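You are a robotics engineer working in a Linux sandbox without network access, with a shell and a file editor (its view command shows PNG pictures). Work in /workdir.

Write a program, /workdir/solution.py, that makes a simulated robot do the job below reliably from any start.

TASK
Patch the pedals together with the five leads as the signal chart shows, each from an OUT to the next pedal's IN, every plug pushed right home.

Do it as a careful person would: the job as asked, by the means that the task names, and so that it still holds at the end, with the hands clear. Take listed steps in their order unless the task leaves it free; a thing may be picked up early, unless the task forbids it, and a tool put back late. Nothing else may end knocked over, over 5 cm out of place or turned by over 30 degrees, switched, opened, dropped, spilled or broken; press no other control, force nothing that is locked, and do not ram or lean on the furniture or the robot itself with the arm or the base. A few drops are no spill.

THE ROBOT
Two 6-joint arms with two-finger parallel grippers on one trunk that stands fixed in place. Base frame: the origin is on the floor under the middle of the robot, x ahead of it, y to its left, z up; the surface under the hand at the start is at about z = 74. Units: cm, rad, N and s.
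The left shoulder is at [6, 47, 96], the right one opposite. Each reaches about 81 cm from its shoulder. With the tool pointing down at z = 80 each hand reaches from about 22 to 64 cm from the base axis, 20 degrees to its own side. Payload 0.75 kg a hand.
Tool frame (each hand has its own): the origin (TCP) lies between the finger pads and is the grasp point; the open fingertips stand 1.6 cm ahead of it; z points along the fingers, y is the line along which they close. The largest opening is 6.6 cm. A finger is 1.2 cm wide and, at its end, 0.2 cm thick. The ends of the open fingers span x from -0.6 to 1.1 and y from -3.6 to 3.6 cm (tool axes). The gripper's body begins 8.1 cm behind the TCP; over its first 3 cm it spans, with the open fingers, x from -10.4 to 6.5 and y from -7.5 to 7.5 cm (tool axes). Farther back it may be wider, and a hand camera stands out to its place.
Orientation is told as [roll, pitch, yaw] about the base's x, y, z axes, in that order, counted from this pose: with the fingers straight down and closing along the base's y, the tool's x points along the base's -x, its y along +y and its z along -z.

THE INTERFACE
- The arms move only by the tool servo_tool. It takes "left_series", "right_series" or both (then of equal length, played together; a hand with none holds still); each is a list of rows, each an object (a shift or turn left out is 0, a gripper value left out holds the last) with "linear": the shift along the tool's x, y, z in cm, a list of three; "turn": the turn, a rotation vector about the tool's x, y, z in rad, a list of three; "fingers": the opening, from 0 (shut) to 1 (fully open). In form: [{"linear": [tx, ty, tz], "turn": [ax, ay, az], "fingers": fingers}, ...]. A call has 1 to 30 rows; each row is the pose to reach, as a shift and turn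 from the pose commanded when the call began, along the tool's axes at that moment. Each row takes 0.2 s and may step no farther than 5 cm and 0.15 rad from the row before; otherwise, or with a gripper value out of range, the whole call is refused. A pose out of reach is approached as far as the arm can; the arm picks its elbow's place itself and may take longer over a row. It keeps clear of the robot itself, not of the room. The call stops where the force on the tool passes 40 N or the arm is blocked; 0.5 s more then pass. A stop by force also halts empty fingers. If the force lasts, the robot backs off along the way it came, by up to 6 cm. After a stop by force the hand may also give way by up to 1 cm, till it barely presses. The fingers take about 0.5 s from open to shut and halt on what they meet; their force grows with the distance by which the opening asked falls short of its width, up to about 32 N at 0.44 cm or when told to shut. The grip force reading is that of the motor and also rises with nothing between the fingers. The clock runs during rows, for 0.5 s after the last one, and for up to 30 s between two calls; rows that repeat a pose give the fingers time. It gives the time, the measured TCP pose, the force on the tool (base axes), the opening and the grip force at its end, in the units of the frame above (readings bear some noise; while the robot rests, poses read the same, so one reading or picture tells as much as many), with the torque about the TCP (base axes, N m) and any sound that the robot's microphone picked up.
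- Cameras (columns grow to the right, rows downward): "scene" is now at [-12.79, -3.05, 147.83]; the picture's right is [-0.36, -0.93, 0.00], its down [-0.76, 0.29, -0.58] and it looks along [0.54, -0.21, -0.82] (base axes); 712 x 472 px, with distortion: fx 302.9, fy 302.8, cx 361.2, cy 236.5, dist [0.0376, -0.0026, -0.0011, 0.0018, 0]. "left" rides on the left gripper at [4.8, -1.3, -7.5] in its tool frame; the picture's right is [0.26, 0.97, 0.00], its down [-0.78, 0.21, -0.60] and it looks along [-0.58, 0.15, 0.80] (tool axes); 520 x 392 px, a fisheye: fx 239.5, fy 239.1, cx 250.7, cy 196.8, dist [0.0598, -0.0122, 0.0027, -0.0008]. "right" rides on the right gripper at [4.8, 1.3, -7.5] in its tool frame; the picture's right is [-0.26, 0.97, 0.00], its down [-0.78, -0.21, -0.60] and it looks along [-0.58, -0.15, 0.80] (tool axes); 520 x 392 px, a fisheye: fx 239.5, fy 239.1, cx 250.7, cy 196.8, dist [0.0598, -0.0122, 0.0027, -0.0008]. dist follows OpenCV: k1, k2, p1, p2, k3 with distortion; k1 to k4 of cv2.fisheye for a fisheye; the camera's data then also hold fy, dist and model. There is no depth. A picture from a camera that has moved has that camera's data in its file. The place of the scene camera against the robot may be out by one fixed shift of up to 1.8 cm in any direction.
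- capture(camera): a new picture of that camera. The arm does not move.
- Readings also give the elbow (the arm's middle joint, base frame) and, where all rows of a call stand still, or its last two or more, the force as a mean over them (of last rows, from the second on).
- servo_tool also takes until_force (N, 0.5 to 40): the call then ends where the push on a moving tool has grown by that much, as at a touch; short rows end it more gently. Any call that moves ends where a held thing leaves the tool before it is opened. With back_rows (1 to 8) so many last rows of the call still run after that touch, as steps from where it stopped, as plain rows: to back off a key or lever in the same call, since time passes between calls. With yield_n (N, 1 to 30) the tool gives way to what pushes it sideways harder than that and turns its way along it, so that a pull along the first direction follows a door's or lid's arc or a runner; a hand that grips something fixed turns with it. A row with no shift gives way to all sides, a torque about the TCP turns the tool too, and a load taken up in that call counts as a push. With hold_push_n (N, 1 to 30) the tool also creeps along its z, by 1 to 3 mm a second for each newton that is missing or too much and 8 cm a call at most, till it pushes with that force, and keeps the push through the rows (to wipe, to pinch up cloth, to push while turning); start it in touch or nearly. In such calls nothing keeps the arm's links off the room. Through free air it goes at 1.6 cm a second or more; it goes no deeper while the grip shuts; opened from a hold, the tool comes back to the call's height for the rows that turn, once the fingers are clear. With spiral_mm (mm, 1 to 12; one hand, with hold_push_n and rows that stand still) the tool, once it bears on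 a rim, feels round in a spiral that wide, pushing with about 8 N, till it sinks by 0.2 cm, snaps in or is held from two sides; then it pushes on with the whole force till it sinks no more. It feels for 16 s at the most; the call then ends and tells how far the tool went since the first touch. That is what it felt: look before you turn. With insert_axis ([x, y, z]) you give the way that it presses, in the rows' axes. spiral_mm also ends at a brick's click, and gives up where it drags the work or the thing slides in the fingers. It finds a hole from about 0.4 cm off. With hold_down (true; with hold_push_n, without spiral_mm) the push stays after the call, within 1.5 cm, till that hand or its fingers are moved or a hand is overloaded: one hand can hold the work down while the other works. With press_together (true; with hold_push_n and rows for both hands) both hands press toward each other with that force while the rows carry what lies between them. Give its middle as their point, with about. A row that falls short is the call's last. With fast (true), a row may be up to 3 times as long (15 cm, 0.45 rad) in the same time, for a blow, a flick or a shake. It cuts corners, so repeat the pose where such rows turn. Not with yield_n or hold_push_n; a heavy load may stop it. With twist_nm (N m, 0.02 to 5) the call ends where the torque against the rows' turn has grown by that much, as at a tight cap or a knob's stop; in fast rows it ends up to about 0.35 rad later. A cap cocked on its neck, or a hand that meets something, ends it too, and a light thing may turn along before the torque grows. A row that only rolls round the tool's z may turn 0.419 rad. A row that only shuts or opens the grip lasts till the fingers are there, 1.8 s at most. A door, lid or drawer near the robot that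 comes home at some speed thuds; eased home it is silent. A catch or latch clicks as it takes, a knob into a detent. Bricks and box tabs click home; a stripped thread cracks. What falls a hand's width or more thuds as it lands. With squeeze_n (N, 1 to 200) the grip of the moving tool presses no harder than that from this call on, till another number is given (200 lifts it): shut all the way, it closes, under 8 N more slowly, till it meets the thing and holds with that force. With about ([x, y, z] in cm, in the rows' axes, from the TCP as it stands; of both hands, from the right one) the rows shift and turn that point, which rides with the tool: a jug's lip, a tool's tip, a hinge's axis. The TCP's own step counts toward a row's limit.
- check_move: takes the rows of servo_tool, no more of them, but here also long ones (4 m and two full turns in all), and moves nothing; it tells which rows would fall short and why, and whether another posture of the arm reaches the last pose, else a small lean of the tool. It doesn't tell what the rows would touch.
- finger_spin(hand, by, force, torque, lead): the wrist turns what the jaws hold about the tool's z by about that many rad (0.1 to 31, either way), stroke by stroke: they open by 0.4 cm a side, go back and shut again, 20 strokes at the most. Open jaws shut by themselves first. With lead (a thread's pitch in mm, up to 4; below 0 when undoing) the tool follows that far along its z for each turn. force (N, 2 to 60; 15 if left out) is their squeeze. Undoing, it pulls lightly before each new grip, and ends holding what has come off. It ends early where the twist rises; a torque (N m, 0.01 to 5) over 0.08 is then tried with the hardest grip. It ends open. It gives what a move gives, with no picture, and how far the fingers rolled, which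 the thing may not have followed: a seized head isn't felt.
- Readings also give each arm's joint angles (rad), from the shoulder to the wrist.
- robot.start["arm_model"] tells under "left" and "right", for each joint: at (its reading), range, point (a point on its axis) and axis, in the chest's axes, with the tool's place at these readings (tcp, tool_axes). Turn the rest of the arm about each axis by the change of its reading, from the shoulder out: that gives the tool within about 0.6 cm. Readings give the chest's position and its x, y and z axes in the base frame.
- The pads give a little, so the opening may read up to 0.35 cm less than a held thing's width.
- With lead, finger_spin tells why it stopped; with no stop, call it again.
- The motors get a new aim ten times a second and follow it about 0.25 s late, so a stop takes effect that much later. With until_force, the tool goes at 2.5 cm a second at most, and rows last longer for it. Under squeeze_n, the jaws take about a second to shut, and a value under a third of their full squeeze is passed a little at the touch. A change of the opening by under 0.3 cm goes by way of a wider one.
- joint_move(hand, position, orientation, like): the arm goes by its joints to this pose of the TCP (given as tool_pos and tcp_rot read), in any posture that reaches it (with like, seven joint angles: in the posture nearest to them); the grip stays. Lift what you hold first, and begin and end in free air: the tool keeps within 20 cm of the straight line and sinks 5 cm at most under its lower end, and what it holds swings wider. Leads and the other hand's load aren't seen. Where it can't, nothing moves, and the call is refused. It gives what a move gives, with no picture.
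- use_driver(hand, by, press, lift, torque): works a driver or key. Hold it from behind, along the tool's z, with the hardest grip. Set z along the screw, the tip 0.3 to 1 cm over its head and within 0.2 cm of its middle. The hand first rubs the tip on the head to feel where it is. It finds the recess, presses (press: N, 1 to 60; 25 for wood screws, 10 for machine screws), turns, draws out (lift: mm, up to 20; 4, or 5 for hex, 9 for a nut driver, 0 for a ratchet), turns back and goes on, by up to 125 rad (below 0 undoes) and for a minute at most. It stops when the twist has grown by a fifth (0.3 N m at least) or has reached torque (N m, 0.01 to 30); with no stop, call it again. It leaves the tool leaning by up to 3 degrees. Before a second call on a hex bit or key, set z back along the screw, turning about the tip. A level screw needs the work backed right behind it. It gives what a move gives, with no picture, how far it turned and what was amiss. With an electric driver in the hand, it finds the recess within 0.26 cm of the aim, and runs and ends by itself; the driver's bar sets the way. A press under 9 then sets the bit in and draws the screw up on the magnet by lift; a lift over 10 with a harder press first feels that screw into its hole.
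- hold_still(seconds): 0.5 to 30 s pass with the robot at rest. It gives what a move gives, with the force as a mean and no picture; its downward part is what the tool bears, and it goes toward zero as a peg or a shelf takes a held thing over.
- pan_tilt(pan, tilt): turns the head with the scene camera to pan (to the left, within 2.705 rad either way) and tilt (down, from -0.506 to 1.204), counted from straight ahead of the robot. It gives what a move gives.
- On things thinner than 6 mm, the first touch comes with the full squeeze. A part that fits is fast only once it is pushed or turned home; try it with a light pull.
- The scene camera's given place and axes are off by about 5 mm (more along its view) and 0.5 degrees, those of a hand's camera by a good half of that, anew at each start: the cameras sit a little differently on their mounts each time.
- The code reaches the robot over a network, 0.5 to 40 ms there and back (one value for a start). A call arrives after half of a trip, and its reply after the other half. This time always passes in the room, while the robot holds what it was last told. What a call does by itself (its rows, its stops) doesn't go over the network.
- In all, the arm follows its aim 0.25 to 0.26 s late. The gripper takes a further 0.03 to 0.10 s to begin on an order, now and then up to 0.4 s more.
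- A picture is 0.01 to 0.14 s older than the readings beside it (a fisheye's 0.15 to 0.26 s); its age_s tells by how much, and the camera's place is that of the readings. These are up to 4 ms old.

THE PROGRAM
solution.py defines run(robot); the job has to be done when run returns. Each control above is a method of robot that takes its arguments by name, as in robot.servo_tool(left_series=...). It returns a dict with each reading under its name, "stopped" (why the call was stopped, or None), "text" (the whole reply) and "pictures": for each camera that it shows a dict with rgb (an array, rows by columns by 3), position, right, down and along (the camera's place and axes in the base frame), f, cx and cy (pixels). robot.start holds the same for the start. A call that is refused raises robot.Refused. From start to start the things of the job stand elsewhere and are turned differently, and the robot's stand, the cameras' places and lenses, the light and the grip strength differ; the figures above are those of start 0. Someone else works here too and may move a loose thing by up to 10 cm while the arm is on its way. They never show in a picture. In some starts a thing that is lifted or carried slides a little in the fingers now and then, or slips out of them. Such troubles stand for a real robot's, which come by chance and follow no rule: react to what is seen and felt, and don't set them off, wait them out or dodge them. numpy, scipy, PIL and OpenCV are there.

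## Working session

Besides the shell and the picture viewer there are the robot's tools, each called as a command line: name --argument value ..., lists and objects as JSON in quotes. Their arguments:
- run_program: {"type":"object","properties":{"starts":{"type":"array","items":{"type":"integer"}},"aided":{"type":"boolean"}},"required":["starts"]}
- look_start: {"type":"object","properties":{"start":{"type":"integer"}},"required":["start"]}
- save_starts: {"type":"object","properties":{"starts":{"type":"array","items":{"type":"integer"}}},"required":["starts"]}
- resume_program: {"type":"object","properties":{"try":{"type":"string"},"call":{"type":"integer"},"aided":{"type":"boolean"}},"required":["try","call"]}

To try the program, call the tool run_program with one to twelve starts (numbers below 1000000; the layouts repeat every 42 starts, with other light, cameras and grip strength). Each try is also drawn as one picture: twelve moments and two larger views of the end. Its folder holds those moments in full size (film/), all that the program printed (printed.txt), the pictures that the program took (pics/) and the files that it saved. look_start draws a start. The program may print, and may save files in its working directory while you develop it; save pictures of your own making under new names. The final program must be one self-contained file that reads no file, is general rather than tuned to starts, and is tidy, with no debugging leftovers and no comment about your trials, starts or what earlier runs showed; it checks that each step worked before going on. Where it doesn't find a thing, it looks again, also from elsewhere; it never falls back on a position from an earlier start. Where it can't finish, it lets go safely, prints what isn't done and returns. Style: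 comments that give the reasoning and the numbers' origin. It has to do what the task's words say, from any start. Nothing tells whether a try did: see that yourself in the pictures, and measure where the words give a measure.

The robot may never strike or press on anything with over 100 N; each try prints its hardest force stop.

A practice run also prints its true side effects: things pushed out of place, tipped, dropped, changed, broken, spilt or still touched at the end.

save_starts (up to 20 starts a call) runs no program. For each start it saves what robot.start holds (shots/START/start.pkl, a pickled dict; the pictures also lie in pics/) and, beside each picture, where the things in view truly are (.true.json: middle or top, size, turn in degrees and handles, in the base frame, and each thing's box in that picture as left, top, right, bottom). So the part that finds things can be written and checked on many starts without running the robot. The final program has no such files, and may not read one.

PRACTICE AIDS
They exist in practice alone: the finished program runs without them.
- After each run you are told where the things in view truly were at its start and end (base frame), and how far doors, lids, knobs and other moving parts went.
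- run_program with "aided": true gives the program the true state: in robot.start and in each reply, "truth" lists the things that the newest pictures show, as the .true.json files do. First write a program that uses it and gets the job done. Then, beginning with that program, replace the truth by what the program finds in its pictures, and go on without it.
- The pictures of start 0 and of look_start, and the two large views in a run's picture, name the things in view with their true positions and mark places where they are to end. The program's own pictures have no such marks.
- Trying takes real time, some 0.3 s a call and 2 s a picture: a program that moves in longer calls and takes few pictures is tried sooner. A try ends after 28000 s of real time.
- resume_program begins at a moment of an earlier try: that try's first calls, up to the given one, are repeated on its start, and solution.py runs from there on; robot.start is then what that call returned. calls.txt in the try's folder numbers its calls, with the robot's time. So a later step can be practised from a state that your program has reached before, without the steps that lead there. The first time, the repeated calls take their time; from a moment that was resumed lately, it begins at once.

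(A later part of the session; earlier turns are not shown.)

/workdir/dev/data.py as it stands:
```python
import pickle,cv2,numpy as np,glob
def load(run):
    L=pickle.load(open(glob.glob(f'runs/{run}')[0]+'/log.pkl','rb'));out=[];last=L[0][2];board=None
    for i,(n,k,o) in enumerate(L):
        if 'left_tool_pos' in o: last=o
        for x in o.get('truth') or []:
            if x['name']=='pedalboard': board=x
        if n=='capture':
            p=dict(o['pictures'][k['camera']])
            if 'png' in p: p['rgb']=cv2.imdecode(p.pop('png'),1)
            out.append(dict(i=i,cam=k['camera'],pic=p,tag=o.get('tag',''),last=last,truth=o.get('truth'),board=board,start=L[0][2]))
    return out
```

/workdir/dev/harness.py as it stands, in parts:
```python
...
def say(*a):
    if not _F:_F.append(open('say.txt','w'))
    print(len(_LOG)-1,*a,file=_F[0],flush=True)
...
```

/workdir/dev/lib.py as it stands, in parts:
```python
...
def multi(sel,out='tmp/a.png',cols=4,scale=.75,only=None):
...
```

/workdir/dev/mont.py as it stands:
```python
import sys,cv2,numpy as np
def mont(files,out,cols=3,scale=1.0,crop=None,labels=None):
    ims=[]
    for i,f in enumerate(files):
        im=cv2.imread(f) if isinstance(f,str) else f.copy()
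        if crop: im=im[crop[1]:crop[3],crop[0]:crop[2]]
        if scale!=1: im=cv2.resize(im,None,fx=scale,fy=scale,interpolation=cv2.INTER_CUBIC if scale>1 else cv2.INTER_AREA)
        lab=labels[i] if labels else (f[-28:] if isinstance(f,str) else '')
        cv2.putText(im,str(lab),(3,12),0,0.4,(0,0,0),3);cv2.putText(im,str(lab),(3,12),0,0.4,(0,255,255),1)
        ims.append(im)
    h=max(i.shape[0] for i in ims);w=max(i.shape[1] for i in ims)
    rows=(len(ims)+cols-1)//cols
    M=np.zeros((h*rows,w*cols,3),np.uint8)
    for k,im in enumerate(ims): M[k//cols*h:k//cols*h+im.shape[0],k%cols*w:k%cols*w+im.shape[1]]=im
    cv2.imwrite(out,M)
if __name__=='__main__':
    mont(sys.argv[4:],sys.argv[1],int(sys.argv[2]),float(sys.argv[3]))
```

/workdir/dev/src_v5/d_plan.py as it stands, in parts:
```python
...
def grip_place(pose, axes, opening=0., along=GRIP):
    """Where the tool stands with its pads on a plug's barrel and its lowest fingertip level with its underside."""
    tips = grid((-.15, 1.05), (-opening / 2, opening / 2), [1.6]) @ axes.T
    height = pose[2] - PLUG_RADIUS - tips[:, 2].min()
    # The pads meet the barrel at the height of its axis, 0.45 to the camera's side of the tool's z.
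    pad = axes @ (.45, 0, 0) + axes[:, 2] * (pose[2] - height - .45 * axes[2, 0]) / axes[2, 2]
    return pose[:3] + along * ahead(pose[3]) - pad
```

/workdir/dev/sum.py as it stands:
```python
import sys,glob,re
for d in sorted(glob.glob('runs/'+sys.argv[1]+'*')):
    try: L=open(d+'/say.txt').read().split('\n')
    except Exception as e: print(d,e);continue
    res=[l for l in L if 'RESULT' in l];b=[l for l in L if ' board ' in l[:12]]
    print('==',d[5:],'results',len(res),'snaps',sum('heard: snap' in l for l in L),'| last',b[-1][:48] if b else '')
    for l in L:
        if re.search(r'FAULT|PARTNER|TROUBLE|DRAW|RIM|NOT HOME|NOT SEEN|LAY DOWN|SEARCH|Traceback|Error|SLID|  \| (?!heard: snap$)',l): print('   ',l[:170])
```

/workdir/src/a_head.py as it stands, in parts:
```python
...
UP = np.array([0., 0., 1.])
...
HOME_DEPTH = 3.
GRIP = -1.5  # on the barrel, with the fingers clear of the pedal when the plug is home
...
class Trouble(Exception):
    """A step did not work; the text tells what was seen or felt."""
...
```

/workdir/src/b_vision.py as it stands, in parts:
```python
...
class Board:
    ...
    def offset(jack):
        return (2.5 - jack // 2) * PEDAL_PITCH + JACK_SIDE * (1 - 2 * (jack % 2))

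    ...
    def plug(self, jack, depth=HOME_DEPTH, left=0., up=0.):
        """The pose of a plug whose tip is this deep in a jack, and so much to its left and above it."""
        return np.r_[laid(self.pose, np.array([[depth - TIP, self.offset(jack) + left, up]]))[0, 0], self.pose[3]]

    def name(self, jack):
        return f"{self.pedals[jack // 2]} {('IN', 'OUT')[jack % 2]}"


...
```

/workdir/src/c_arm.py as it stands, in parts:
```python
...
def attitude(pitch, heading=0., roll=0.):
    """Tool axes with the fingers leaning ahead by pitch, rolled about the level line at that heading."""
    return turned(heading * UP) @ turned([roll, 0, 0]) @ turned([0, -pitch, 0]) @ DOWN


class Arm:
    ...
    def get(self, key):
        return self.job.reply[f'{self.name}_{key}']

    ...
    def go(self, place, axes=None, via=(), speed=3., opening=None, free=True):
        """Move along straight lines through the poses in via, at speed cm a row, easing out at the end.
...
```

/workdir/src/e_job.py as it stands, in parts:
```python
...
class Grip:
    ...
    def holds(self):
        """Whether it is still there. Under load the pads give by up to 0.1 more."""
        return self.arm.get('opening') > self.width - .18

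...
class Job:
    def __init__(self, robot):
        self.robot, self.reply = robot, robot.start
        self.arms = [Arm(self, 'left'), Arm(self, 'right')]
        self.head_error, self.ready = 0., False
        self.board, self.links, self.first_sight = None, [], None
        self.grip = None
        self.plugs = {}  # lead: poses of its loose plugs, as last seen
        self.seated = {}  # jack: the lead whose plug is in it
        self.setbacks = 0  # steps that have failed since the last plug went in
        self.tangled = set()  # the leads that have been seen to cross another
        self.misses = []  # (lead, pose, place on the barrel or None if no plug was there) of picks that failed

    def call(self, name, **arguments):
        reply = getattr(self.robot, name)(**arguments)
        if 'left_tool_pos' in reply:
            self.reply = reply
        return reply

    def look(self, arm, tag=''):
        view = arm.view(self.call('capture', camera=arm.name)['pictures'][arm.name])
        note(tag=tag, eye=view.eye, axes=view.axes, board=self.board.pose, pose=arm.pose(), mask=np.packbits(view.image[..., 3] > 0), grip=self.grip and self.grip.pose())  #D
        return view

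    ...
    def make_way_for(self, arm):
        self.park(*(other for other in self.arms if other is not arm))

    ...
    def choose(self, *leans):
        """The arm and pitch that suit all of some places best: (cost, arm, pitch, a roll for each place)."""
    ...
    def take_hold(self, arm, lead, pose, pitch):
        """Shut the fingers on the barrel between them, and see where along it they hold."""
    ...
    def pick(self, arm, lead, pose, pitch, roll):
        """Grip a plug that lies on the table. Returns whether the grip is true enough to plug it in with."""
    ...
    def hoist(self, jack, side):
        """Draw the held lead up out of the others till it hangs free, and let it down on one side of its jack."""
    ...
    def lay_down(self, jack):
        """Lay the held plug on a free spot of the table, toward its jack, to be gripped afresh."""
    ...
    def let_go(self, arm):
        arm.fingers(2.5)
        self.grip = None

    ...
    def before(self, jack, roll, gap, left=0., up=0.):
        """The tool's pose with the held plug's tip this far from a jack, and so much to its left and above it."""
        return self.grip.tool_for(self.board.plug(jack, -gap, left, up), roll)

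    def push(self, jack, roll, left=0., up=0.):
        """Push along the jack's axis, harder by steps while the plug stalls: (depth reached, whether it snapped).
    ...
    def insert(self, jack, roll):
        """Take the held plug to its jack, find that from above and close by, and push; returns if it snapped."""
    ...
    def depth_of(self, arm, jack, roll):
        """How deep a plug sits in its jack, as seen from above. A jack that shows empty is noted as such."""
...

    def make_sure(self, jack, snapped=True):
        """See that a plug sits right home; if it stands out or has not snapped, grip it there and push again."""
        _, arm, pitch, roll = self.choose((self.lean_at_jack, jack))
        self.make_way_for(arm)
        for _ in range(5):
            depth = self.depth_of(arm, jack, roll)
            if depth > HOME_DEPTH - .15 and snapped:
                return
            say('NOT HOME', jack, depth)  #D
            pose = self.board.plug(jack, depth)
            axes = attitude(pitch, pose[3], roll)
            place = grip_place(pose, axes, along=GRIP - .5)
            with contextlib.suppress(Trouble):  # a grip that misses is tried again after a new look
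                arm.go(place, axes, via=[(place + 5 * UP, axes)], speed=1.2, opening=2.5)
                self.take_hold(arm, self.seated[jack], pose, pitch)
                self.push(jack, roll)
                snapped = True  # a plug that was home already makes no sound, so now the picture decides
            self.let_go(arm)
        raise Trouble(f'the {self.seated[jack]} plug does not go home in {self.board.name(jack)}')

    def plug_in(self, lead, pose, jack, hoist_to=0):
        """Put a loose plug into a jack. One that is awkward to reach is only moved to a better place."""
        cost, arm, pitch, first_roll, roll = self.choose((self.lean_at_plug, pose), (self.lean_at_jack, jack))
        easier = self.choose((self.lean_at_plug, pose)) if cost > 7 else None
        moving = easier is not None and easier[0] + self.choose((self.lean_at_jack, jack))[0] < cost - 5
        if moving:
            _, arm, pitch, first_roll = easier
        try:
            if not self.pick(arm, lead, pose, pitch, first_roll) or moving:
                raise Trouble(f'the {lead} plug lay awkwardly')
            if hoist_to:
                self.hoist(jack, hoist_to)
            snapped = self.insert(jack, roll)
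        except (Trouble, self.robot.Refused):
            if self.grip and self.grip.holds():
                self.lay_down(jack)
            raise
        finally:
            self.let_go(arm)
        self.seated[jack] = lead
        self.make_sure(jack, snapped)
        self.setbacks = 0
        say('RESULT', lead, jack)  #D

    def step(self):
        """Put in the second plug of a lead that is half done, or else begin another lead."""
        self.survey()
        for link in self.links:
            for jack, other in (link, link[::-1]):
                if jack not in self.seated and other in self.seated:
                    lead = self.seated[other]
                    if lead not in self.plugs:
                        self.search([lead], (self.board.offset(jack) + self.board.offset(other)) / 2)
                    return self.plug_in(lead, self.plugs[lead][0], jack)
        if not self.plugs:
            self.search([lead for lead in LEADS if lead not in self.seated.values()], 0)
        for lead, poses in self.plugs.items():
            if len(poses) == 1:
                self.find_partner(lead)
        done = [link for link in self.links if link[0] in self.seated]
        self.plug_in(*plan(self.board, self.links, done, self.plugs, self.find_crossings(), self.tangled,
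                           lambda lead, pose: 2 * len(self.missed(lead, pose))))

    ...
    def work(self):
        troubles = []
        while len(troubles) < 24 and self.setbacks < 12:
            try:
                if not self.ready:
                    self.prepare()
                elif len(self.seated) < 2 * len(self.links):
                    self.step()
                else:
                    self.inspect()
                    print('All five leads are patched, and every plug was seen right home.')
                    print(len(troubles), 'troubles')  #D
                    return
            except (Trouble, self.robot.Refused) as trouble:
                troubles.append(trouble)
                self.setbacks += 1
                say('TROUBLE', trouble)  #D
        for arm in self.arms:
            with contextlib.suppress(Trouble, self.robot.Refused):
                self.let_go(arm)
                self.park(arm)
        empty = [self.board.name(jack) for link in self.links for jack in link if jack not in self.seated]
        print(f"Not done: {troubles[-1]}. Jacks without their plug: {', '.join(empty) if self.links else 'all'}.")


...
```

```bash
cd /workdir && cat > dev/ed.py <<'E'
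def edit(p,*pairs):
    s=open(p).read()
    for a,b in pairs:
        assert s.count(a)==1,(p,a,s.count(a))
        s=s.replace(a,b)
    open(p,'w').write(s)
E
python3 - <<'E'
exec(open('dev/ed.py').read())
edit('src/e_job.py',
('''        self.grip = None

    # ------------------------------------------------------------ plugging in
''','''        self.grip = None

    @contextlib.contextmanager
    def handling(self, arm, jack):
        """Steps with a plug in hand that end by letting go. If one fails, a free plug is laid down first."""
        try:
            yield
        except (Trouble, self.robot.Refused):
            if self.grip and self.grip.holds() and jack not in self.seated:
                self.lay_down(jack)
            raise
        finally:
            self.let_go(arm)

    # ------------------------------------------------------------ plugging in
'''),
('''    def make_sure(self, jack, snapped=True):''','''    def grip_seated(self, arm, jack, depth, pitch, roll):
        """Grip a plug in its jack, a little farther back than usual since its depth is only seen, not felt."""
        pose = self.board.plug(jack, depth)
        axes = attitude(pitch, pose[3], roll)
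        place = grip_place(pose, axes, along=GRIP - .5)
        arm.go(place, axes, via=[(place + 5 * UP, axes)], speed=1.2, opening=2.5)
        self.take_hold(arm, self.seated[jack], pose, pitch)

    def make_sure(self, jack, snapped=True):'''),
('''            pose = self.board.plug(jack, depth)
            axes = attitude(pitch, pose[3], roll)
            place = grip_place(pose, axes, along=GRIP - .5)
            with contextlib.suppress(Trouble):  # a grip that misses is tried again after a new look
                arm.go(place, axes, via=[(place + 5 * UP, axes)], speed=1.2, opening=2.5)
                self.take_hold(arm, self.seated[jack], pose, pitch)
                self.push(jack, roll)
                snapped = True  # a plug that was home already makes no sound, so now the picture decides
            self.let_go(arm)
''','''            # A grip that misses is tried again after a new look.
            with contextlib.suppress(Trouble), self.handling(arm, jack):
                self.grip_seated(arm, jack, depth, pitch, roll)
                self.push(jack, roll)
                snapped = True  # a plug that was home already makes no sound, so now the picture decides
'''),
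('''        try:
            if not self.pick(arm, lead, pose, pitch, first_roll) or moving:
                raise Trouble(f'the {lead} plug lay awkwardly')
            if hoist_to:
                self.hoist(jack, hoist_to)
            snapped = self.insert(jack, roll)
        except (Trouble, self.robot.Refused):
            if self.grip and self.grip.holds():
                self.lay_down(jack)
            raise
        finally:
            self.let_go(arm)
''','''        with self.handling(arm, jack):
            if not self.pick(arm, lead, pose, pitch, first_roll) or moving:
                raise Trouble(f'the {lead} plug lay awkwardly')
            if hoist_to:
                self.hoist(jack, hoist_to)
            snapped = self.insert(jack, roll)
'''),
('''    def step(self):''','''    def start_over(self, jack, other):
        """Pull a lead's one seated plug and hoist the lead, which draws its other plug out into the open."""
        self.setbacks = 0
        _, arm, pitch, roll = self.choose((self.lean_at_jack, jack))
        self.make_way_for(arm)
        say('START OVER', jack)  #D
        with self.handling(arm, jack):
            self.grip_seated(arm, jack, self.depth_of(arm, jack, roll), pitch, roll)
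            # Only half of the way at first: if the spring does not let go, it is the board that comes along.
            if 'pop' not in arm.go(*self.before(jack, roll, -HOME_DEPTH / 2), speed=.3, free=False)['text']:
                raise Trouble(f'the {self.grip.lead} plug does not come out of {self.board.name(jack)}')
            del self.seated[jack]
            arm.go(*self.before(jack, roll, 1), speed=.4, free=False)
            self.hoist(jack, np.sign(self.board.offset(other) - self.board.offset(jack)))
            self.lay_down(jack)

    def step(self):'''),
('''                    lead = self.seated[other]
''','''                    lead = self.seated[other]
                    if self.setbacks >= 5:
                        return self.start_over(other, jack)
'''),
("len(troubles) < 24 and","len(troubles) < 30 and"))
E
cat >> dev/faults.py <<'E'
_step=Job.step
def _faulty_step(self):
    if _rng:
        if 'over' not in _state: _state['over']=[[7,9],[1,7],[3,9],[5,9]][int(abs(self.robot.start['left_tool_pos'][0])*100)%4] if abs(self.board.pose[1]-18)>3 else [9]
        if len(self.seated) in _state['over']:
            _state['over'].remove(len(self.seated));self.setbacks=5;say('FAULT over')
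    return _step(self)
Job.step=_faulty_step
E
sed -i 's/FAULT|PARTNER/FAULT|START OVER|PARTNER/' dev/sum.py && sh dev/build.sh dev/faults.py
```

```text
(no output)
```

run_program --starts '[305,297,299,301,303,306]' --aided true

```text
start 305: the program ran to its end; ended at 1308 s after 764 calls; force stops 2, the hardest at 40 N; side effects: none; picture: runs/028_start305/film.png
truly, at the start (base frame, cm): red patch lead middle [19.0, 45.3, 74.3]; red plug middle [30.7, 42.3, 74.6], turned -117.0 degrees; red plug middle [28.4, 37.6, 74.6], turned -117.0 degrees; yellow patch lead middle [18.5, 25.8, 74.3]; yellow plug middle [30.3, 28.0, 74.6], turned -92.0 degrees; yellow plug middle [30.2, 22.8, 74.6], turned -92.0 degrees; blue patch lead middle [23.4, 10.3, 74.3]; blue plug middle [34.5, 15.0, 74.6], turned -80.0 degrees; blue plug middle [35.6, 10.0, 74.6], turned -78.0 degrees; white patch lead middle [21.0, 7.9, 74.5]; white plug middle [32.4, 3.6, 74.6], turned -124.0 degrees; white plug middle [29.1, -1.0, 74.6], turned -122.0 degrees; green patch lead middle [22.7, -7.7, 74.3]; green plug middle [34.0, -12.0, 74.6], turned -123.0 degrees; green plug middle [31.1, -16.4, 74.6], turned -123.0 degrees; pedalboard middle [51.3, 17.8, 78.5], turned -93.0 degrees
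truly, at the end (base frame, cm): red patch lead middle [35.1, 31.5, 77.1]; red plug middle [46.3, 38.8, 78.6], turned -90.0 degrees; red plug middle [46.1, 24.0, 78.6], turned -90.0 degrees; yellow patch lead middle [35.2, 22.1, 76.4]; yellow plug middle [46.2, 29.6, 78.6], turned -90.0 degrees; yellow plug middle [46.1, 14.8, 78.6], turned -91.0 degrees; blue patch lead middle [35.3, 27.7, 76.1]; blue plug middle [46.2, 33.2, 78.6], turned -90.0 degrees; blue plug middle [46.1, 20.4, 78.6], turned -91.0 degrees; white patch lead middle [35.1, 3.8, 76.4]; white plug middle [46.0, 11.2, 78.6], turned -90.0 degrees; white plug middle [45.9, -3.6, 78.6], turned -91.0 degrees; green patch lead middle [34.6, -0.6, 77.1]; green plug middle [46.0, 5.6, 78.6], turned -91.0 degrees; green plug middle [45.9, -7.2, 78.6], turned -91.0 degrees; valve holder middle [36.5, -70.4, 75.3], turned -90.0 degrees
All five leads are patched, and every plug was seen right home.
14 troubles

start 297: the program ran to its end; ended at 1174 s after 757 calls; force stops 0; side effects: none; picture: runs/028_start297/film.png
truly, at the start (base frame, cm): red patch lead middle [19.0, 38.3, 74.3]; red plug middle [30.5, 34.7, 74.6], turned -120.0 degrees; red plug middle [27.9, 30.2, 74.6], turned -120.0 degrees; yellow patch lead middle [20.5, 19.3, 74.3]; yellow plug middle [32.5, 20.7, 74.6], turned -96.0 degrees; yellow plug middle [31.9, 15.5, 74.6], turned -96.0 degrees; blue patch lead middle [22.9, 10.1, 74.3]; blue plug middle [35.0, 10.0, 74.6], turned -103.0 degrees; blue plug middle [33.9, 4.9, 74.6], turned -103.0 degrees; white patch lead middle [22.2, -10.5, 74.5]; white plug middle [31.3, -2.6, 74.6], turned -60.0 degrees; white plug middle [33.8, -7.0, 74.6], turned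 -62.0 degrees; green patch lead middle [24.1, -16.4, 74.3]; green plug middle [36.1, -16.6, 74.6], turned -101.0 degrees; green plug middle [34.9, -21.7, 74.6], turned -103.0 degrees; pedalboard middle [48.6, 12.6, 78.5], turned -90.0 degrees
truly, at the end (base frame, cm): red patch lead middle [33.3, 26.8, 77.1]; red plug middle [44.6, 34.0, 78.6], turned -91.0 degrees; red plug middle [44.2, 19.2, 78.6], turned -91.0 degrees; yellow patch lead middle [33.3, 22.1, 76.4]; yellow plug middle [44.4, 28.4, 78.6], turned -91.0 degrees; yellow plug middle [44.2, 15.6, 78.6], turned -91.0 degrees; blue patch lead middle [33.2, 17.7, 76.8]; blue plug middle [44.3, 24.8, 78.6], turned -91.0 degrees; blue plug middle [44.0, 10.0, 78.6], turned -92.0 degrees; white patch lead middle [32.7, -5.5, 76.5]; white plug middle [43.8, 0.8, 78.6], turned -91.0 degrees; white plug middle [43.6, -12.0, 78.6], turned -92.0 degrees; green patch lead middle [32.9, -0.9, 76.7]; green plug middle [44.0, 6.4, 78.6], turned -91.0 degrees; green plug middle [43.6, -8.4, 78.6], turned -92.0 degrees; valve holder middle [36.5, -75.4, 75.3], turned -90.0 degrees
All five leads are patched, and every plug was seen right home.
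9 troubles

start 299: the program ran to its end; ended at 1144 s after 696 calls; force stops 10, the hardest at 40 N; side effects: none; picture: runs/028_start299/film.png
truly, at the start (base frame, cm): red patch lead middle [33.7, 42.5, 74.3]; red plug middle [45.5, 39.6, 74.6], turned -116.0 degrees; red plug middle [43.2, 35.0, 74.6], turned -116.0 degrees; yellow patch lead middle [27.6, 16.2, 74.3]; yellow plug middle [39.0, 20.2, 74.6], turned -83.0 degrees; yellow plug middle [39.6, 15.0, 74.6], turned -83.0 degrees; blue patch lead middle [34.8, 9.1, 74.3]; blue plug middle [46.8, 7.6, 74.6], turned -110.0 degrees; blue plug middle [45.1, 2.7, 74.6], turned -110.0 degrees; white patch lead middle [34.0, -9.9, 74.3]; white plug middle [45.4, -6.0, 74.6], turned -83.0 degrees; white plug middle [46.1, -11.2, 74.6], turned -83.0 degrees; green patch lead middle [32.0, -20.6, 74.3]; green plug middle [43.2, -16.3, 74.6], turned -81.0 degrees; green plug middle [44.0, -21.4, 74.6], turned -81.0 degrees; pedalboard middle [59.7, 6.8, 78.5], turned -89.0 degrees
truly, at the end (base frame, cm): red patch lead middle [41.9, 19.9, 77.1]; red plug middle [52.8, 27.7, 78.6], turned -88.0 degrees; red plug middle [53.2, 13.0, 78.6], turned -88.0 degrees; yellow patch lead middle [42.2, 15.9, 76.2]; yellow plug middle [52.9, 22.1, 78.6], turned -88.0 degrees; yellow plug middle [53.3, 9.4, 78.6], turned -88.0 degrees; blue patch lead middle [42.3, 10.9, 76.7]; blue plug middle [53.1, 18.5, 78.6], turned -88.0 degrees; blue plug middle [53.5, 3.8, 78.6], turned -89.0 degrees; white patch lead middle [43.1, -7.0, 76.3]; white plug middle [53.6, 0.2, 78.6], turned -88.0 degrees; white plug middle [54.1, -14.6, 78.6], turned -88.0 degrees; green patch lead middle [42.8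, -12.1, 77.1]; green plug middle [53.8, -5.4, 78.6], turned -89.0 degrees; green plug middle [54.2, -18.2, 78.6], turned -88.0 degrees; valve holder middle [46.5, -75.4, 75.3], turned -90.0 degrees
All five leads are patched, and every plug was seen right home.
9 troubles

start 301: the program ran to its end; ended at 1074 s after 683 calls; force stops 6, the hardest at 40 N; side effects: none; picture: runs/028_start301/film.png
truly, at the start (base frame, cm): red patch lead middle [22.8, 26.5, 74.3]; red plug middle [32.0, 34.3, 74.6], turned -62.0 degrees; red plug middle [34.4, 29.7, 74.6], turned -62.0 degrees; yellow patch lead middle [21.9, 18.5, 74.3]; yellow plug middle [33.0, 23.1, 74.6], turned -80.0 degrees; yellow plug middle [33.9, 18.0, 74.6], turned -80.0 degrees; blue patch lead middle [23.8, 4.2, 74.4]; blue plug middle [33.1, 12.0, 74.6], turned -62.0 degrees; blue plug middle [35.5, 7.3, 74.6], turned -63.0 degrees; white patch lead middle [19.6, 3.5, 74.6]; white plug middle [31.4, 0.1, 74.7], turned -115.0 degrees; white plug middle [28.4, -4.3, 74.7], turned -118.0 degrees; green patch lead middle [19.6, -18.0, 74.3]; green plug middle [31.5, -15.8, 74.6], turned -91.0 degrees; green plug middle [31.3, -21.0, 74.6], turned -91.0 degrees; pedalboard middle [48.7, 9.4, 78.5], turned -91.0 degrees
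truly, at the end (base frame, cm): red patch lead middle [32.3, 23.2, 77.2]; red plug middle [43.5, 30.5, 78.6], turned -90.0 degrees; red plug middle [43.3, 15.8, 78.6], turned -91.0 degrees; yellow patch lead middle [32.2, 18.7, 76.7]; yellow plug middle [43.4, 24.9, 78.6], turned -90.0 degrees; yellow plug middle [43.3, 12.2, 78.6], turned -91.0 degrees; blue patch lead middle [32.2, 14.1, 77.0]; blue plug middle [43.3, 21.3, 78.6], turned -90.0 degrees; blue plug middle [43.2, 6.6, 78.6], turned -91.0 degrees; white patch lead middle [32.3, -4.4, 76.5]; white plug middle [43.2, 2.9, 78.6], turned -90.0 degrees; white plug middle [43.1, -11.8, 78.6], turned -91.0 degrees; green patch lead middle [31.8, -8.9, 77.1]; green plug middle [43.2, -2.7, 78.6], turned -90.0 degrees; green plug middle [43.0, -15.4, 78.6], turned -91.0 degrees; valve holder middle [36.5, -75.4, 75.3], turned -90.0 degrees
All five leads are patched, and every plug was seen right home.
6 troubles

start 303: the program ran to its end; ended at 1001 s after 645 calls; force stops 6, the hardest at 40 N; side effects: none; picture: runs/028_start303/film.png
truly, at the start (base frame, cm): red patch lead middle [31.8, 25.3, 74.3]; red plug middle [43.2, 29.4, 74.6], turned -83.0 degrees; red plug middle [43.9, 24.3, 74.6], turned -83.0 degrees; yellow patch lead middle [28.4, 5.2, 74.3]; yellow plug middle [40.5, 5.5, 74.6], turned -101.0 degrees; yellow plug middle [39.5, 0.4, 74.6], turned -101.0 degrees; blue patch lead middle [27.7, -7.1, 74.3]; blue plug middle [39.6, -4.6, 74.6], turned -91.0 degrees; blue plug middle [39.5, -9.8, 74.6], turned -91.0 degrees; white patch lead middle [30.7, -28.2, 74.3]; white plug middle [39.8, -20.4, 74.6], turned -62.0 degrees; white plug middle [42.3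, -24.9, 74.6], turned -61.0 degrees; green patch lead middle [31.1, -39.0, 74.3]; green plug middle [42.5, -35.3, 74.6], turned -84.0 degrees; green plug middle [43.0, -40.5, 74.6], turned -84.0 degrees; pedalboard middle [56.7, -8.9, 78.5], turned -91.0 degrees
truly, at the end (base frame, cm): red patch lead middle [40.2, 0.5, 77.7]; red plug middle [50.5, -6.0, 78.6], turned -92.0 degrees; red plug middle [50.7, 6.7, 78.6], turned -90.0 degrees; yellow patch lead middle [39.8, 5.2, 76.4]; yellow plug middle [50.8, 12.4, 78.6], turned -91.0 degrees; yellow plug middle [50.5, -2.4, 78.6], turned -92.0 degrees; blue patch lead middle [39.4, -4.1, 77.0]; blue plug middle [50.6, 3.2, 78.6], turned -91.0 degrees; blue plug middle [50.4, -11.6, 78.6], turned -91.0 degrees; white patch lead middle [39.2, -22.6, 76.9]; white plug middle [50.3, -15.2, 78.6], turned -91.0 degrees; white plug middle [50.1, -30.0, 78.6], turned -91.0 degrees; green patch lead middle [38.9, -27.0, 77.2]; green plug middle [50.2, -20.8, 78.6], turned -91.0 degrees; green plug middle [50.0, -33.6, 78.6], turned -91.0 degrees; scrap tray middle [36.5, 75.3, 75.5], turned -90.0 degrees
All five leads are patched, and every plug was seen right home.
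6 troubles

start 306: the program ran to its end; ended at 1936 s after 1090 calls; force stops 3, the hardest at 45 N; side effects: none; picture: runs/028_start306/film.png
truly, at the start (base frame, cm): red patch lead middle [23.5, 17.8, 74.3]; red plug middle [33.1, 25.2, 74.6], turned -65.0 degrees; red plug middle [35.3, 20.4, 74.6], turned -65.0 degrees; yellow patch lead middle [20.5, 5.4, 74.5]; yellow plug middle [31.0, 11.6, 74.6], turned -69.0 degrees; yellow plug middle [32.2, 7.4, 74.7], turned -69.0 degrees; blue patch lead middle [23.3, 1.8, 74.3]; blue plug middle [35.6, 1.9, 74.6], turned -101.0 degrees; blue plug middle [34.1, -3.0, 74.6], turned -99.0 degrees; white patch lead middle [24.9, -12.4, 74.3]; white plug middle [36.9, -11.3, 74.6], turned -97.0 degrees; white plug middle [36.3, -16.4, 74.6], turned -97.0 degrees; green patch lead middle [22.1, -35.6, 74.3]; green plug middle [33.3, -31.1, 74.6], turned -80.0 degrees; green plug middle [34.2, -36.3, 74.6], turned -80.0 degrees; pedalboard middle [49.6, -2.7, 78.5], turned -90.0 degrees
truly, at the end (base frame, cm): red patch lead middle [33.1, 1.6, 77.5]; red plug middle [43.2, -5.5, 78.6], turned -91.0 degrees; red plug middle [42.5, 9.2, 78.6], turned -89.0 degrees; yellow patch lead middle [32.6, 8.4, 78.3]; yellow plug middle [37.3, 18.5, 74.7], turned -73.0 degrees; yellow plug middle [42.5, 3.7, 78.6], turned -90.0 degrees; blue patch lead middle [32.1, 6.3, 76.4]; blue plug middle [43.2, 12.8, 78.6], turned -90.0 degrees; blue plug middle [43.2, 0.1, 78.6], turned -90.0 degrees; white patch lead middle [32.2, -16.6, 77.0]; white plug middle [43.2, -9.2, 78.6], turned -90.0 degrees; white plug middle [43.2, -23.9, 78.6], turned -90.0 degrees; green patch lead middle [31.9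, -21.1, 77.2]; green plug middle [43.2, -14.7, 78.6], turned -90.0 degrees; green plug middle [43.2, -27.5, 78.6], turned -90.0 degrees; scrap tray middle [31.5, 75.3, 75.5], turned -90.0 degrees
Not done: the jacks are no longer where they were. Jacks without their plug: TUNER OUT.
```

```bash
cd /workdir && python3 dev/sum.py 028 | grep -v "SEARCH\|stopped in\|heard: thud\|slipped out\|SLID\|LAY DOWN\|FAULT cable\|FAULT over" | cut -c1-110; for s in 305 297 306; do grep " board " runs/028_start$s/say.txt | awk '{k=$4 $5} {printf "%s:%s%s ", $1,$4,$5}'; echo; done
```

```text
== 028_start297 results 10 snaps 10 | last 719 board 0.92 [ 1.63  0.16  0.   -0.02] [(50.4,
    113 RIM
    124 RIM
    153 DRAW OUT 2.0 0.0 0.0
    168 TROUBLE the yellow plug lay awkwardly
    373 FAULT drop at 4 [34.92 -8.42 83.27  0.01]
    427 NOT HOME 10 2.4499999999999997
    444 START OVER 10
    450 TROUBLE what the fingers hold does not look like the green plug
    469 TROUBLE the green plug lay awkwardly
    537 FAULT drop at 4 [38.1  17.88 78.57  0.03]
    545 DRAW OUT -5.6 5.092260018641418 0.0
    557 TROUBLE the fingers shut to 0.22 cm on the red plug
    561 DRAW OUT -5.6 5.428652223506015 0.0
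    573 TROUBLE the fingers shut to 0.21 cm on the red plug
    577 DRAW OUT -5.6 5.730017037977709 0.0
    589 TROUBLE the fingers shut to 0.22 cm on the red plug
    633 NOT HOME 1 2.8000000000000003
    648 START OVER 1
    655 TROUBLE the red plug does not come out of TUNER OUT
    703 NOT HOME 4 2.575
    721 NOT HOME 1 1.725
== 028_start299 results 10 snaps 10 | last 638 board 0.94 [ 0.02 -0.02  0.    0.  ] [(59.7,
    33 DRAW OUT -5.6 0.0 0.0
    49 TROUBLE the yellow plug lay awkwardly
    252 TROUBLE something kept the fingers from the table
    271 TROUBLE the blue plug lay awkwardly
    405 START OVER 8
    412 TROUBLE the green plug does not come out of REVERB IN
    434 FAULT drop at 4 [ 51.81 -18.6   78.7    0.04]
    442 DRAW OUT -5.6 10.38380383089273 0.0
    456 TROUBLE the green plug lay awkwardly
    540 START OVER 4
    547 TROUBLE the red plug does not come out of CHORUS IN
    569 FAULT drop at 4 [49.81 27.39 78.55  0.03]
    577 DRAW OUT -5.6 4.542134523327064 0.0
    591 TROUBLE the red plug lay awkwardly
    646 NOT HOME 4 2.5250000000000004
    673 NOT HOME 8 2.7250000000000005
== 028_start301 results 10 snaps 10 | last 623 board 0.93 [ 0.35 -0.11  0.    0.01] [(49.0,
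    85 START OVER 7
    92 TROUBLE the white plug does not come out of DRIVE OUT
    146 DRAW OUT 2.0 0.0 0.0
    161 TROUBLE the blue plug lay awkwardly
    244 RIM
    295 FAULT drop at 4 [36.92 -1.78 78.57 -0.02]
    437 START OVER 2
    444 TROUBLE the yellow plug does not come out of FUZZ IN
    504 FAULT drop at 0 [29.64 28.62 82.73  0.47]
    575 FAULT drop at 4 [37.57 31.32 78.64 -0.02]
    627 NOT HOME 2 1.8
    657 NOT HOME 7 2.575
== 028_start303 results 10 snaps 10 | last 587 board 0.94 [-0.01  0.02  0.   -0.  ] [(56.8,
    30 DRAW OUT -5.6 0.0 0.0
    46 TROUBLE the white plug lay awkwardly
    92 START OVER 10
    99 TROUBLE the white plug does not come out of ECHO IN
    255 FAULT drop at 4 [45.68  1.97 78.71 -0.02]
    386 START OVER 8
    393 TROUBLE the green plug does not come out of REVERB IN
    457 FAULT drop at 4 [45.54  5.61 78.57 -0.03]
    523 FAULT drop at 1 [41.86 -8.03 82.55 -0.01]
    572 NOT HOME 5 2.8750000000000004
    604 NOT HOME 8 2.25
    626 NOT HOME 10 2.25
== 028_start305 results 10 snaps 10 | last 709 board 0.93 [ 0.87 -0.29  0.    0.03] [(52.2,
    33 DRAW OUT 2.0 0.0 0.0
    48 TROUBLE the yellow plug lay awkwardly
    193 DRAW OUT 2.0 4.389412841297417 0.0
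    207 TROUBLE the blue plug lay awkwardly
    269 FAULT drop at 1 [36.77 25.75 82.81 -0.03]
    337 FAULT drop at 4 [40.51 41.09 78.68 -0.05]
    354 DRAW OUT -5.6 19.191854389069338 1.2714209936852168
    359 TROUBLE the red plug moved as the fingers came near
    372 DRAW OUT -5.6 19.191854389069338 0.8567654905629052
    377 TROUBLE the red plug moved as the fingers came near
    382 TROUBLE the red plug is not where it seemed to be
    388 TROUBLE the red plug is not where it seemed to be
    391 START OVER 4
    398 TROUBLE the red plug does not come out of CHORUS IN
    403 TROUBLE the red plug is not where it seemed to be
    417 DRAW OUT -5.6 18.508602414315135 1.5084818195067897
    430 TROUBLE the red plug lay awkwardly
    475 DRAW OUT 2.0 4.114356724326627 0.0
    491 TROUBLE the white plug lay awkwardly
    599 TROUBLE something kept the fingers from the table
    645 NOT HOME 8 2.925
    657 START OVER 8
    664 TROUBLE the green plug does not come out of REVERB IN
    717 NOT HOME 4 1.8250000000000002
    741 NOT HOME 8 2.5500000000000003
== 028_start306 results 9 snaps 9 | last 1064 board 0.94 [ 0.11 -0.01  0.   -0.  ] [(49.7
    79 DRAW OUT -5.6 0.0 0.0
    93 TROUBLE the white plug lay awkwardly
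    249 FAULT drop at 1 [ 29.28   6.18 110.88   0.37]
    332 FAULT drop at 4 [40.13 13.04 78.71 -0.  ]
    390 PARTNER yellow [20.49  3.82 74.65  1.92] NONE [(15.5, 2.3, 74.6, 108.0, 90), (19.7, 4.0, 74.6, 112.0, 
    433 START OVER 3
    440 TROUBLE the red plug does not come out of FUZZ OUT
    489 PARTNER yellow [23.26 -1.74 74.65  1.92] [20.55  3.86 74.65  1.92] [(15.5, 2.3, 74.6, 108.0, 90), (19.
    493 TROUBLE the yellow plug is not where it seemed to be
    504 PARTNER yellow [20.55  3.86 74.65  1.93] NONE [(15.5, 2.3, 74.6, 108.0, 90), (19.7, 4.0, 74.6, 112.0, 
    533 TROUBLE CHORUS IN does not show ahead of the yellow plug
    584 START OVER 4
    591 TROUBLE the yellow plug does not come out of CHORUS IN
    616 TROUBLE the jacks are no longer where they were
    639 TROUBLE the yellow plug has slid in the fingers
    662 TROUBLE the yellow plug has slid in the fingers
    687 TROUBLE the jacks are no longer where they were
    689 START OVER 4
    696 TROUBLE the yellow plug does not come out of CHORUS IN
    741 TROUBLE the yellow plug has slid in the fingers
    766 TROUBLE the jacks are no longer where they were
    789 TROUBLE the yellow plug has slid in the fingers
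    791 START OVER 4
    798 TROUBLE the yellow plug does not come out of CHORUS IN
    823 TROUBLE the jacks are no longer where they were
    848 TROUBLE the jacks are no longer where they were
    873 TROUBLE the jacks are no longer where they were
    898 TROUBLE the jacks are no longer where they were
    900 START OVER 4
    907 TROUBLE the yellow plug does not come out of CHORUS IN
    932 TROUBLE the jacks are no longer where they were
    955 TROUBLE the yellow plug has slid in the fingers
    980 TROUBLE the jacks are no longer where they were
    1005 TROUBLE the jacks are no longer where they were
    1007 START OVER 4
    1014 TROUBLE the yellow plug does not come out of CHORUS IN
    1039 TROUBLE the jacks are no longer where they were
    1062 TROUBLE the yellow plug has slid in the fingers
    1087 TROUBLE the jacks are no longer where they were
27:[0.0. 28:[0.0. 50:[0.0. 95:[-0.03-0.01 139:[0.02 191:[-0.-0.01 209:[-0.-0.01 253:[0.03 275:[0.02 316:[0.02 343:[0.04 361:[0.04 379:[0.04 385:[0.04 391:[0.04 400:[0.02 406:[0.02 432:[0.02 473:[0.04 493:[0.04 544:[0.03 588:[0.03 601:[0.06 657:[0.84 666:[0.85 709:[0.87 
27:[0.0. 28:[0.0. 83:[0.07 151:[0.08 170:[0.08 220:[0.08 265:[0.08 310:[0.06 351:[0.080. 379:[0.07 444:[0.68 452:[0.66 471:[0.66 517:[0.67 543:[0.65 559:[0.65 575:[0.65 591:[0.65 648:[1.05 657:[1.04 719:[1.63 
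27:[0.0. 28:[0.0. 77:[-0.01-0.02 95:[-0.01-0.02 138:[0.01 183:[-0.01-0. 228:[0.01 255:[0.01 308:[-0.0.01 338:[0.01 382:[0.02 433:[0.01 442:[0.02 487:[0.02 496:[0.02 535:[0.01 584:[0.01 593:[-0.-0.02 618:[0.02 641:[0.020.03 664:[0.01 689:[0. 698:[0.02 720:[0.03 743:[0.03 768:[0.04 791:[0.01 800:[0.01 825:[-0.02-0.05 850:[-0.02-0.03 875:[0. 900:[-0.01-0.01 909:[-0.-0.03 934:[0.01 957:[0.030. 982:[0.08 1007:[0.02 1016:[0.03 1041:[0.02 1064:[0.11 
```

```bash
cd /workdir && python3 - <<'E'
import pickle,re,glob
for run in sorted(glob.glob('runs/028_*')):
    L=pickle.load(open(run+'/log.pkl','rb'))
    for l in open(run+'/say.txt'):
        m=re.match(r'(\d+) TROUBLE the (\w+) plug does not come out',l)
        if m:
            i=int(m[1]);r=[]
            for k in (i-2,i-1,i):
                o=L[k][2];side='left' if 'left_series' in L[k][1] or L[k][1].get('camera')=='left' else 'right'
                r.append(([x['centre'][0] for x in o.get('truth') or [] if x['name']==m[2]+' plug' and x['centre'][2]>78],o.get(side+'_tool_pos',[0])[0],o.get(side+'_force'),o.get('stopped')))
            print(run[5:],i,L[i-3][2].get(side+'_tool_pos',[0])[0],r)
E
awk '$1>=593 && $1<=665' runs/028_start306/say.txt | grep -v "choose" | sed 's/ rot .* F / F /' | cut -c1-140 | grep -v " to \[" ; python3 - <<'E'
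exec(open('/workdir/dev/lib.py').read())
multi([('028_start306',range(593,640))],cols=3,scale=.9)
E
```

```text
028_start297 655 41.77 [([43.0], 0, None, None), ([41.6], 40.42, [14.1, -3.4, -6.8], None), ([41.6], 40.11, [8.2, -3.8, -4.3], None)]
028_start299 412 51.17 [([53.5], 0, None, None), ([53.1], 50.65, [-5.6, -8.1, -3.9], 'stopped in row 8 (right hand): the force on the tool passed its limit at 40 N (the readings are from after the stop); the commanded pose is now the measured one'), ([53.1], 50.62, [-3.8, -4.9, -0.8], None)]
028_start299 547 51.15 [([53.1], 0, None, None), ([52.4], 50.43, [26.6, -16.2, -8.8], None), ([52.4], 49.68, [13.9, -10.5, -6.7], None)]
028_start301 92 40.32 [([42.1], 0, None, None), ([41.4], 39.64, [20.2, -19.6, -9.3], None), ([41.4], 38.53, [8.2, -12.4, -6.5], None)]
028_start301 444 40.88 [([42.6], 0, None, None), ([41.3], 39.65, [12.8, -6.0, -9.0], None), ([41.3], 39.32, [8.0, -5.9, -6.7], None)]
028_start303 99 48.25 [([49.8], 0, None, None), ([48.8], 47.24, [23.6, 7.5, -9.8], None), ([48.8], 46.72, [10.3, 4.0, -8.0], None)]
028_start303 393 48.58 [([50.0], 0, None, None), ([49.1], 47.62, [23.1, 11.8, -8.5], None), ([49.1], 47.02, [11.1, 7.2, -6.5], None)]
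028_start305 398 43.2 [([45.2], 0, None, None), ([44.0], 41.94, [15.1, -5.4, -7.2], None), ([43.9], 41.52, [8.3, -5.0, -6.1], None)]
028_start305 664 43.59 [([45.3], 0, None, None), ([44.9], 43.14, [23.9, -21.3, -10.0], None), ([44.9], 42.15, [12.1, -15.9, -5.9], None)]
028_start306 440 40.92 [([43.1], 0, None, None), ([42.5], 40.19, [-1.6, 4.7, -2.7], 'stopped in row 8 (left hand): the force on the tool passed its limit at 40 N (the readings are from after the stop); the commanded pose is now the measured one'), ([42.5], 40.12, [-2.0, 3.5, -0.7], None)]
028_start306 591 40.91 [([43.1], 0, None, None), ([43.0], 40.68, [-0.4, 2.8, -3.4], 'stopped in row 7 (left hand): the force on the tool passed its limit at 40 N (the readings are from after the stop); the commanded pose is now the measured one'), ([43.0], 40.59, [0.4, -1.5, 0.7], None)]
028_start306 696 40.72 [([43.0], 0, None, None), ([42.6], 40.14, [23.8, -22.3, -11.2], None), ([42.5], 39.26, [9.4, -13.3, -8.0], None)]
028_start306 798 40.35 [([42.6], 0, None, None), ([42.5], 40.22, [22.0, -21.4, -11.3], None), ([42.5], 39.4, [8.9, -12.4, -6.7], None)]
028_start306 907 40.14 [([42.5], 0, None, None), ([42.5], 40.04, [21.0, -21.7, -10.6], None), ([42.5], 39.29, [8.9, -11.8, -6.3], None)]
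028_start306 1014 40.23 [([42.5], 0, None, None), ([42.5], 40.13, [21.8, -20.5, -11.4], None), ([42.5], 39.3, [10.7, -13.7, -6.9], None)]
593 board 0.94 [-0.   -0.02  0.    0.  ] [(49.7, -2.7, 78.5, 0.0, 0)]
593   seen yellow [32.84 22.   74.65  0.9 ] 0.86
595   hover [32.56 22.05 74.65  0.9 ] 0.78
599   low [32.76 22.15 74.65  0.9 ] 0.74 grip -1.5 2.5
605   touch 0.23 usual 0.07
607   held 1.15 [0.03 0.04 0.01 0.  ] 0.67 [(31.9, 21.5, 74.7, 144.0, 85), (43.0, 3.7, 78.6, 0.0, 90)]
609   in hand -0.03 nod -0.02 score 0.66 
609   rings [0] [4, 5, 6, 7] moved [ 0.74 -0.22  0.   -0.25]
611   in hand -0.03 nod -0.03 score 0.60 
613   in hand -0.05 nod -0.04 score 0.55 
613 LAY DOWN yellow [38.26 18.21 74.65  0.51]
616 TROUBLE the jacks are no longer where they were
618 board 0.94 [ 0.02 -0.02  0.    0.  ] [(49.7, -2.7, 78.5, 0.0, 0)]
618   seen yellow [37.86 18.03 74.65  0.5 ] 0.71
620   hover [37.94 18.28 74.65  0.45] 0.79
624   low [38.01 18.56 74.65  0.46] 0.71 grip -1.5 2.5
630   touch 0.22 usual 0.07
632   held 1.26 [0.1  0.14 0.   0.  ] 0.57 [(36.7, 18.0, 74.8, 186.0, 82), (43.0, 3.7, 78.6, 0.0, 90)]
634   in hand -0.05 nod -0.05 score 0.69 SLID
634   rings [0] [4, 5, 6, 7] moved [ 0.79 -0.25  0.   -0.24]
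634   rings [] [4, 5, 6, 7] moved [-0.77  0.08  0.    0.02]
634   rings [0] [4, 5] moved [-0.64  0.59  0.   -0.08]
636   in hand -0.40 nod 0.36 score 0.53 SLID
636 LAY DOWN yellow [42.34 19.39 74.65  0.53]
639 TROUBLE the yellow plug has slid in the fingers
641 board 0.94 [0.02 0.03 0.   0.  ] [(49.7, -2.7, 78.5, 0.0, 0)]
641   seen yellow [41.04 18.77 74.65  0.22] 0.62
643   hover [41.16 18.67 74.65  0.15] 0.74
647   low [41.24 18.7  74.65  0.15] 0.7 grip -1.5 2.5
653   touch 0.26 usual 0.07
655   held 1.15 [0.03 0.06 0.   0.  ] 0.72 [(40.3, 18.4, 74.6, -90.0, 90), (43.0, 3.7, 78.6, 0.0, 90)]
657   in hand 0.00 nod -0.01 score 0.74 
657   rings [0] [4, 5, 6, 7] moved [ 0.79 -0.36  0.   -0.26]
657   rings [] [6, 7] moved [-0.31 -0.08  0.    0.  ]
659   in hand -0.20 nod 0.33 score 0.60 SLID
659 LAY DOWN yellow [40.28 18.8  74.65  0.58]
662 TROUBLE the yellow plug has slid in the fingers
664 board 0.94 [ 0.01  0.02  0.   -0.  ] [(49.7, -2.7, 78.5, 0.0, 0)]
664   seen yellow [40.73 18.83 74.65  0.28] 0.75
```

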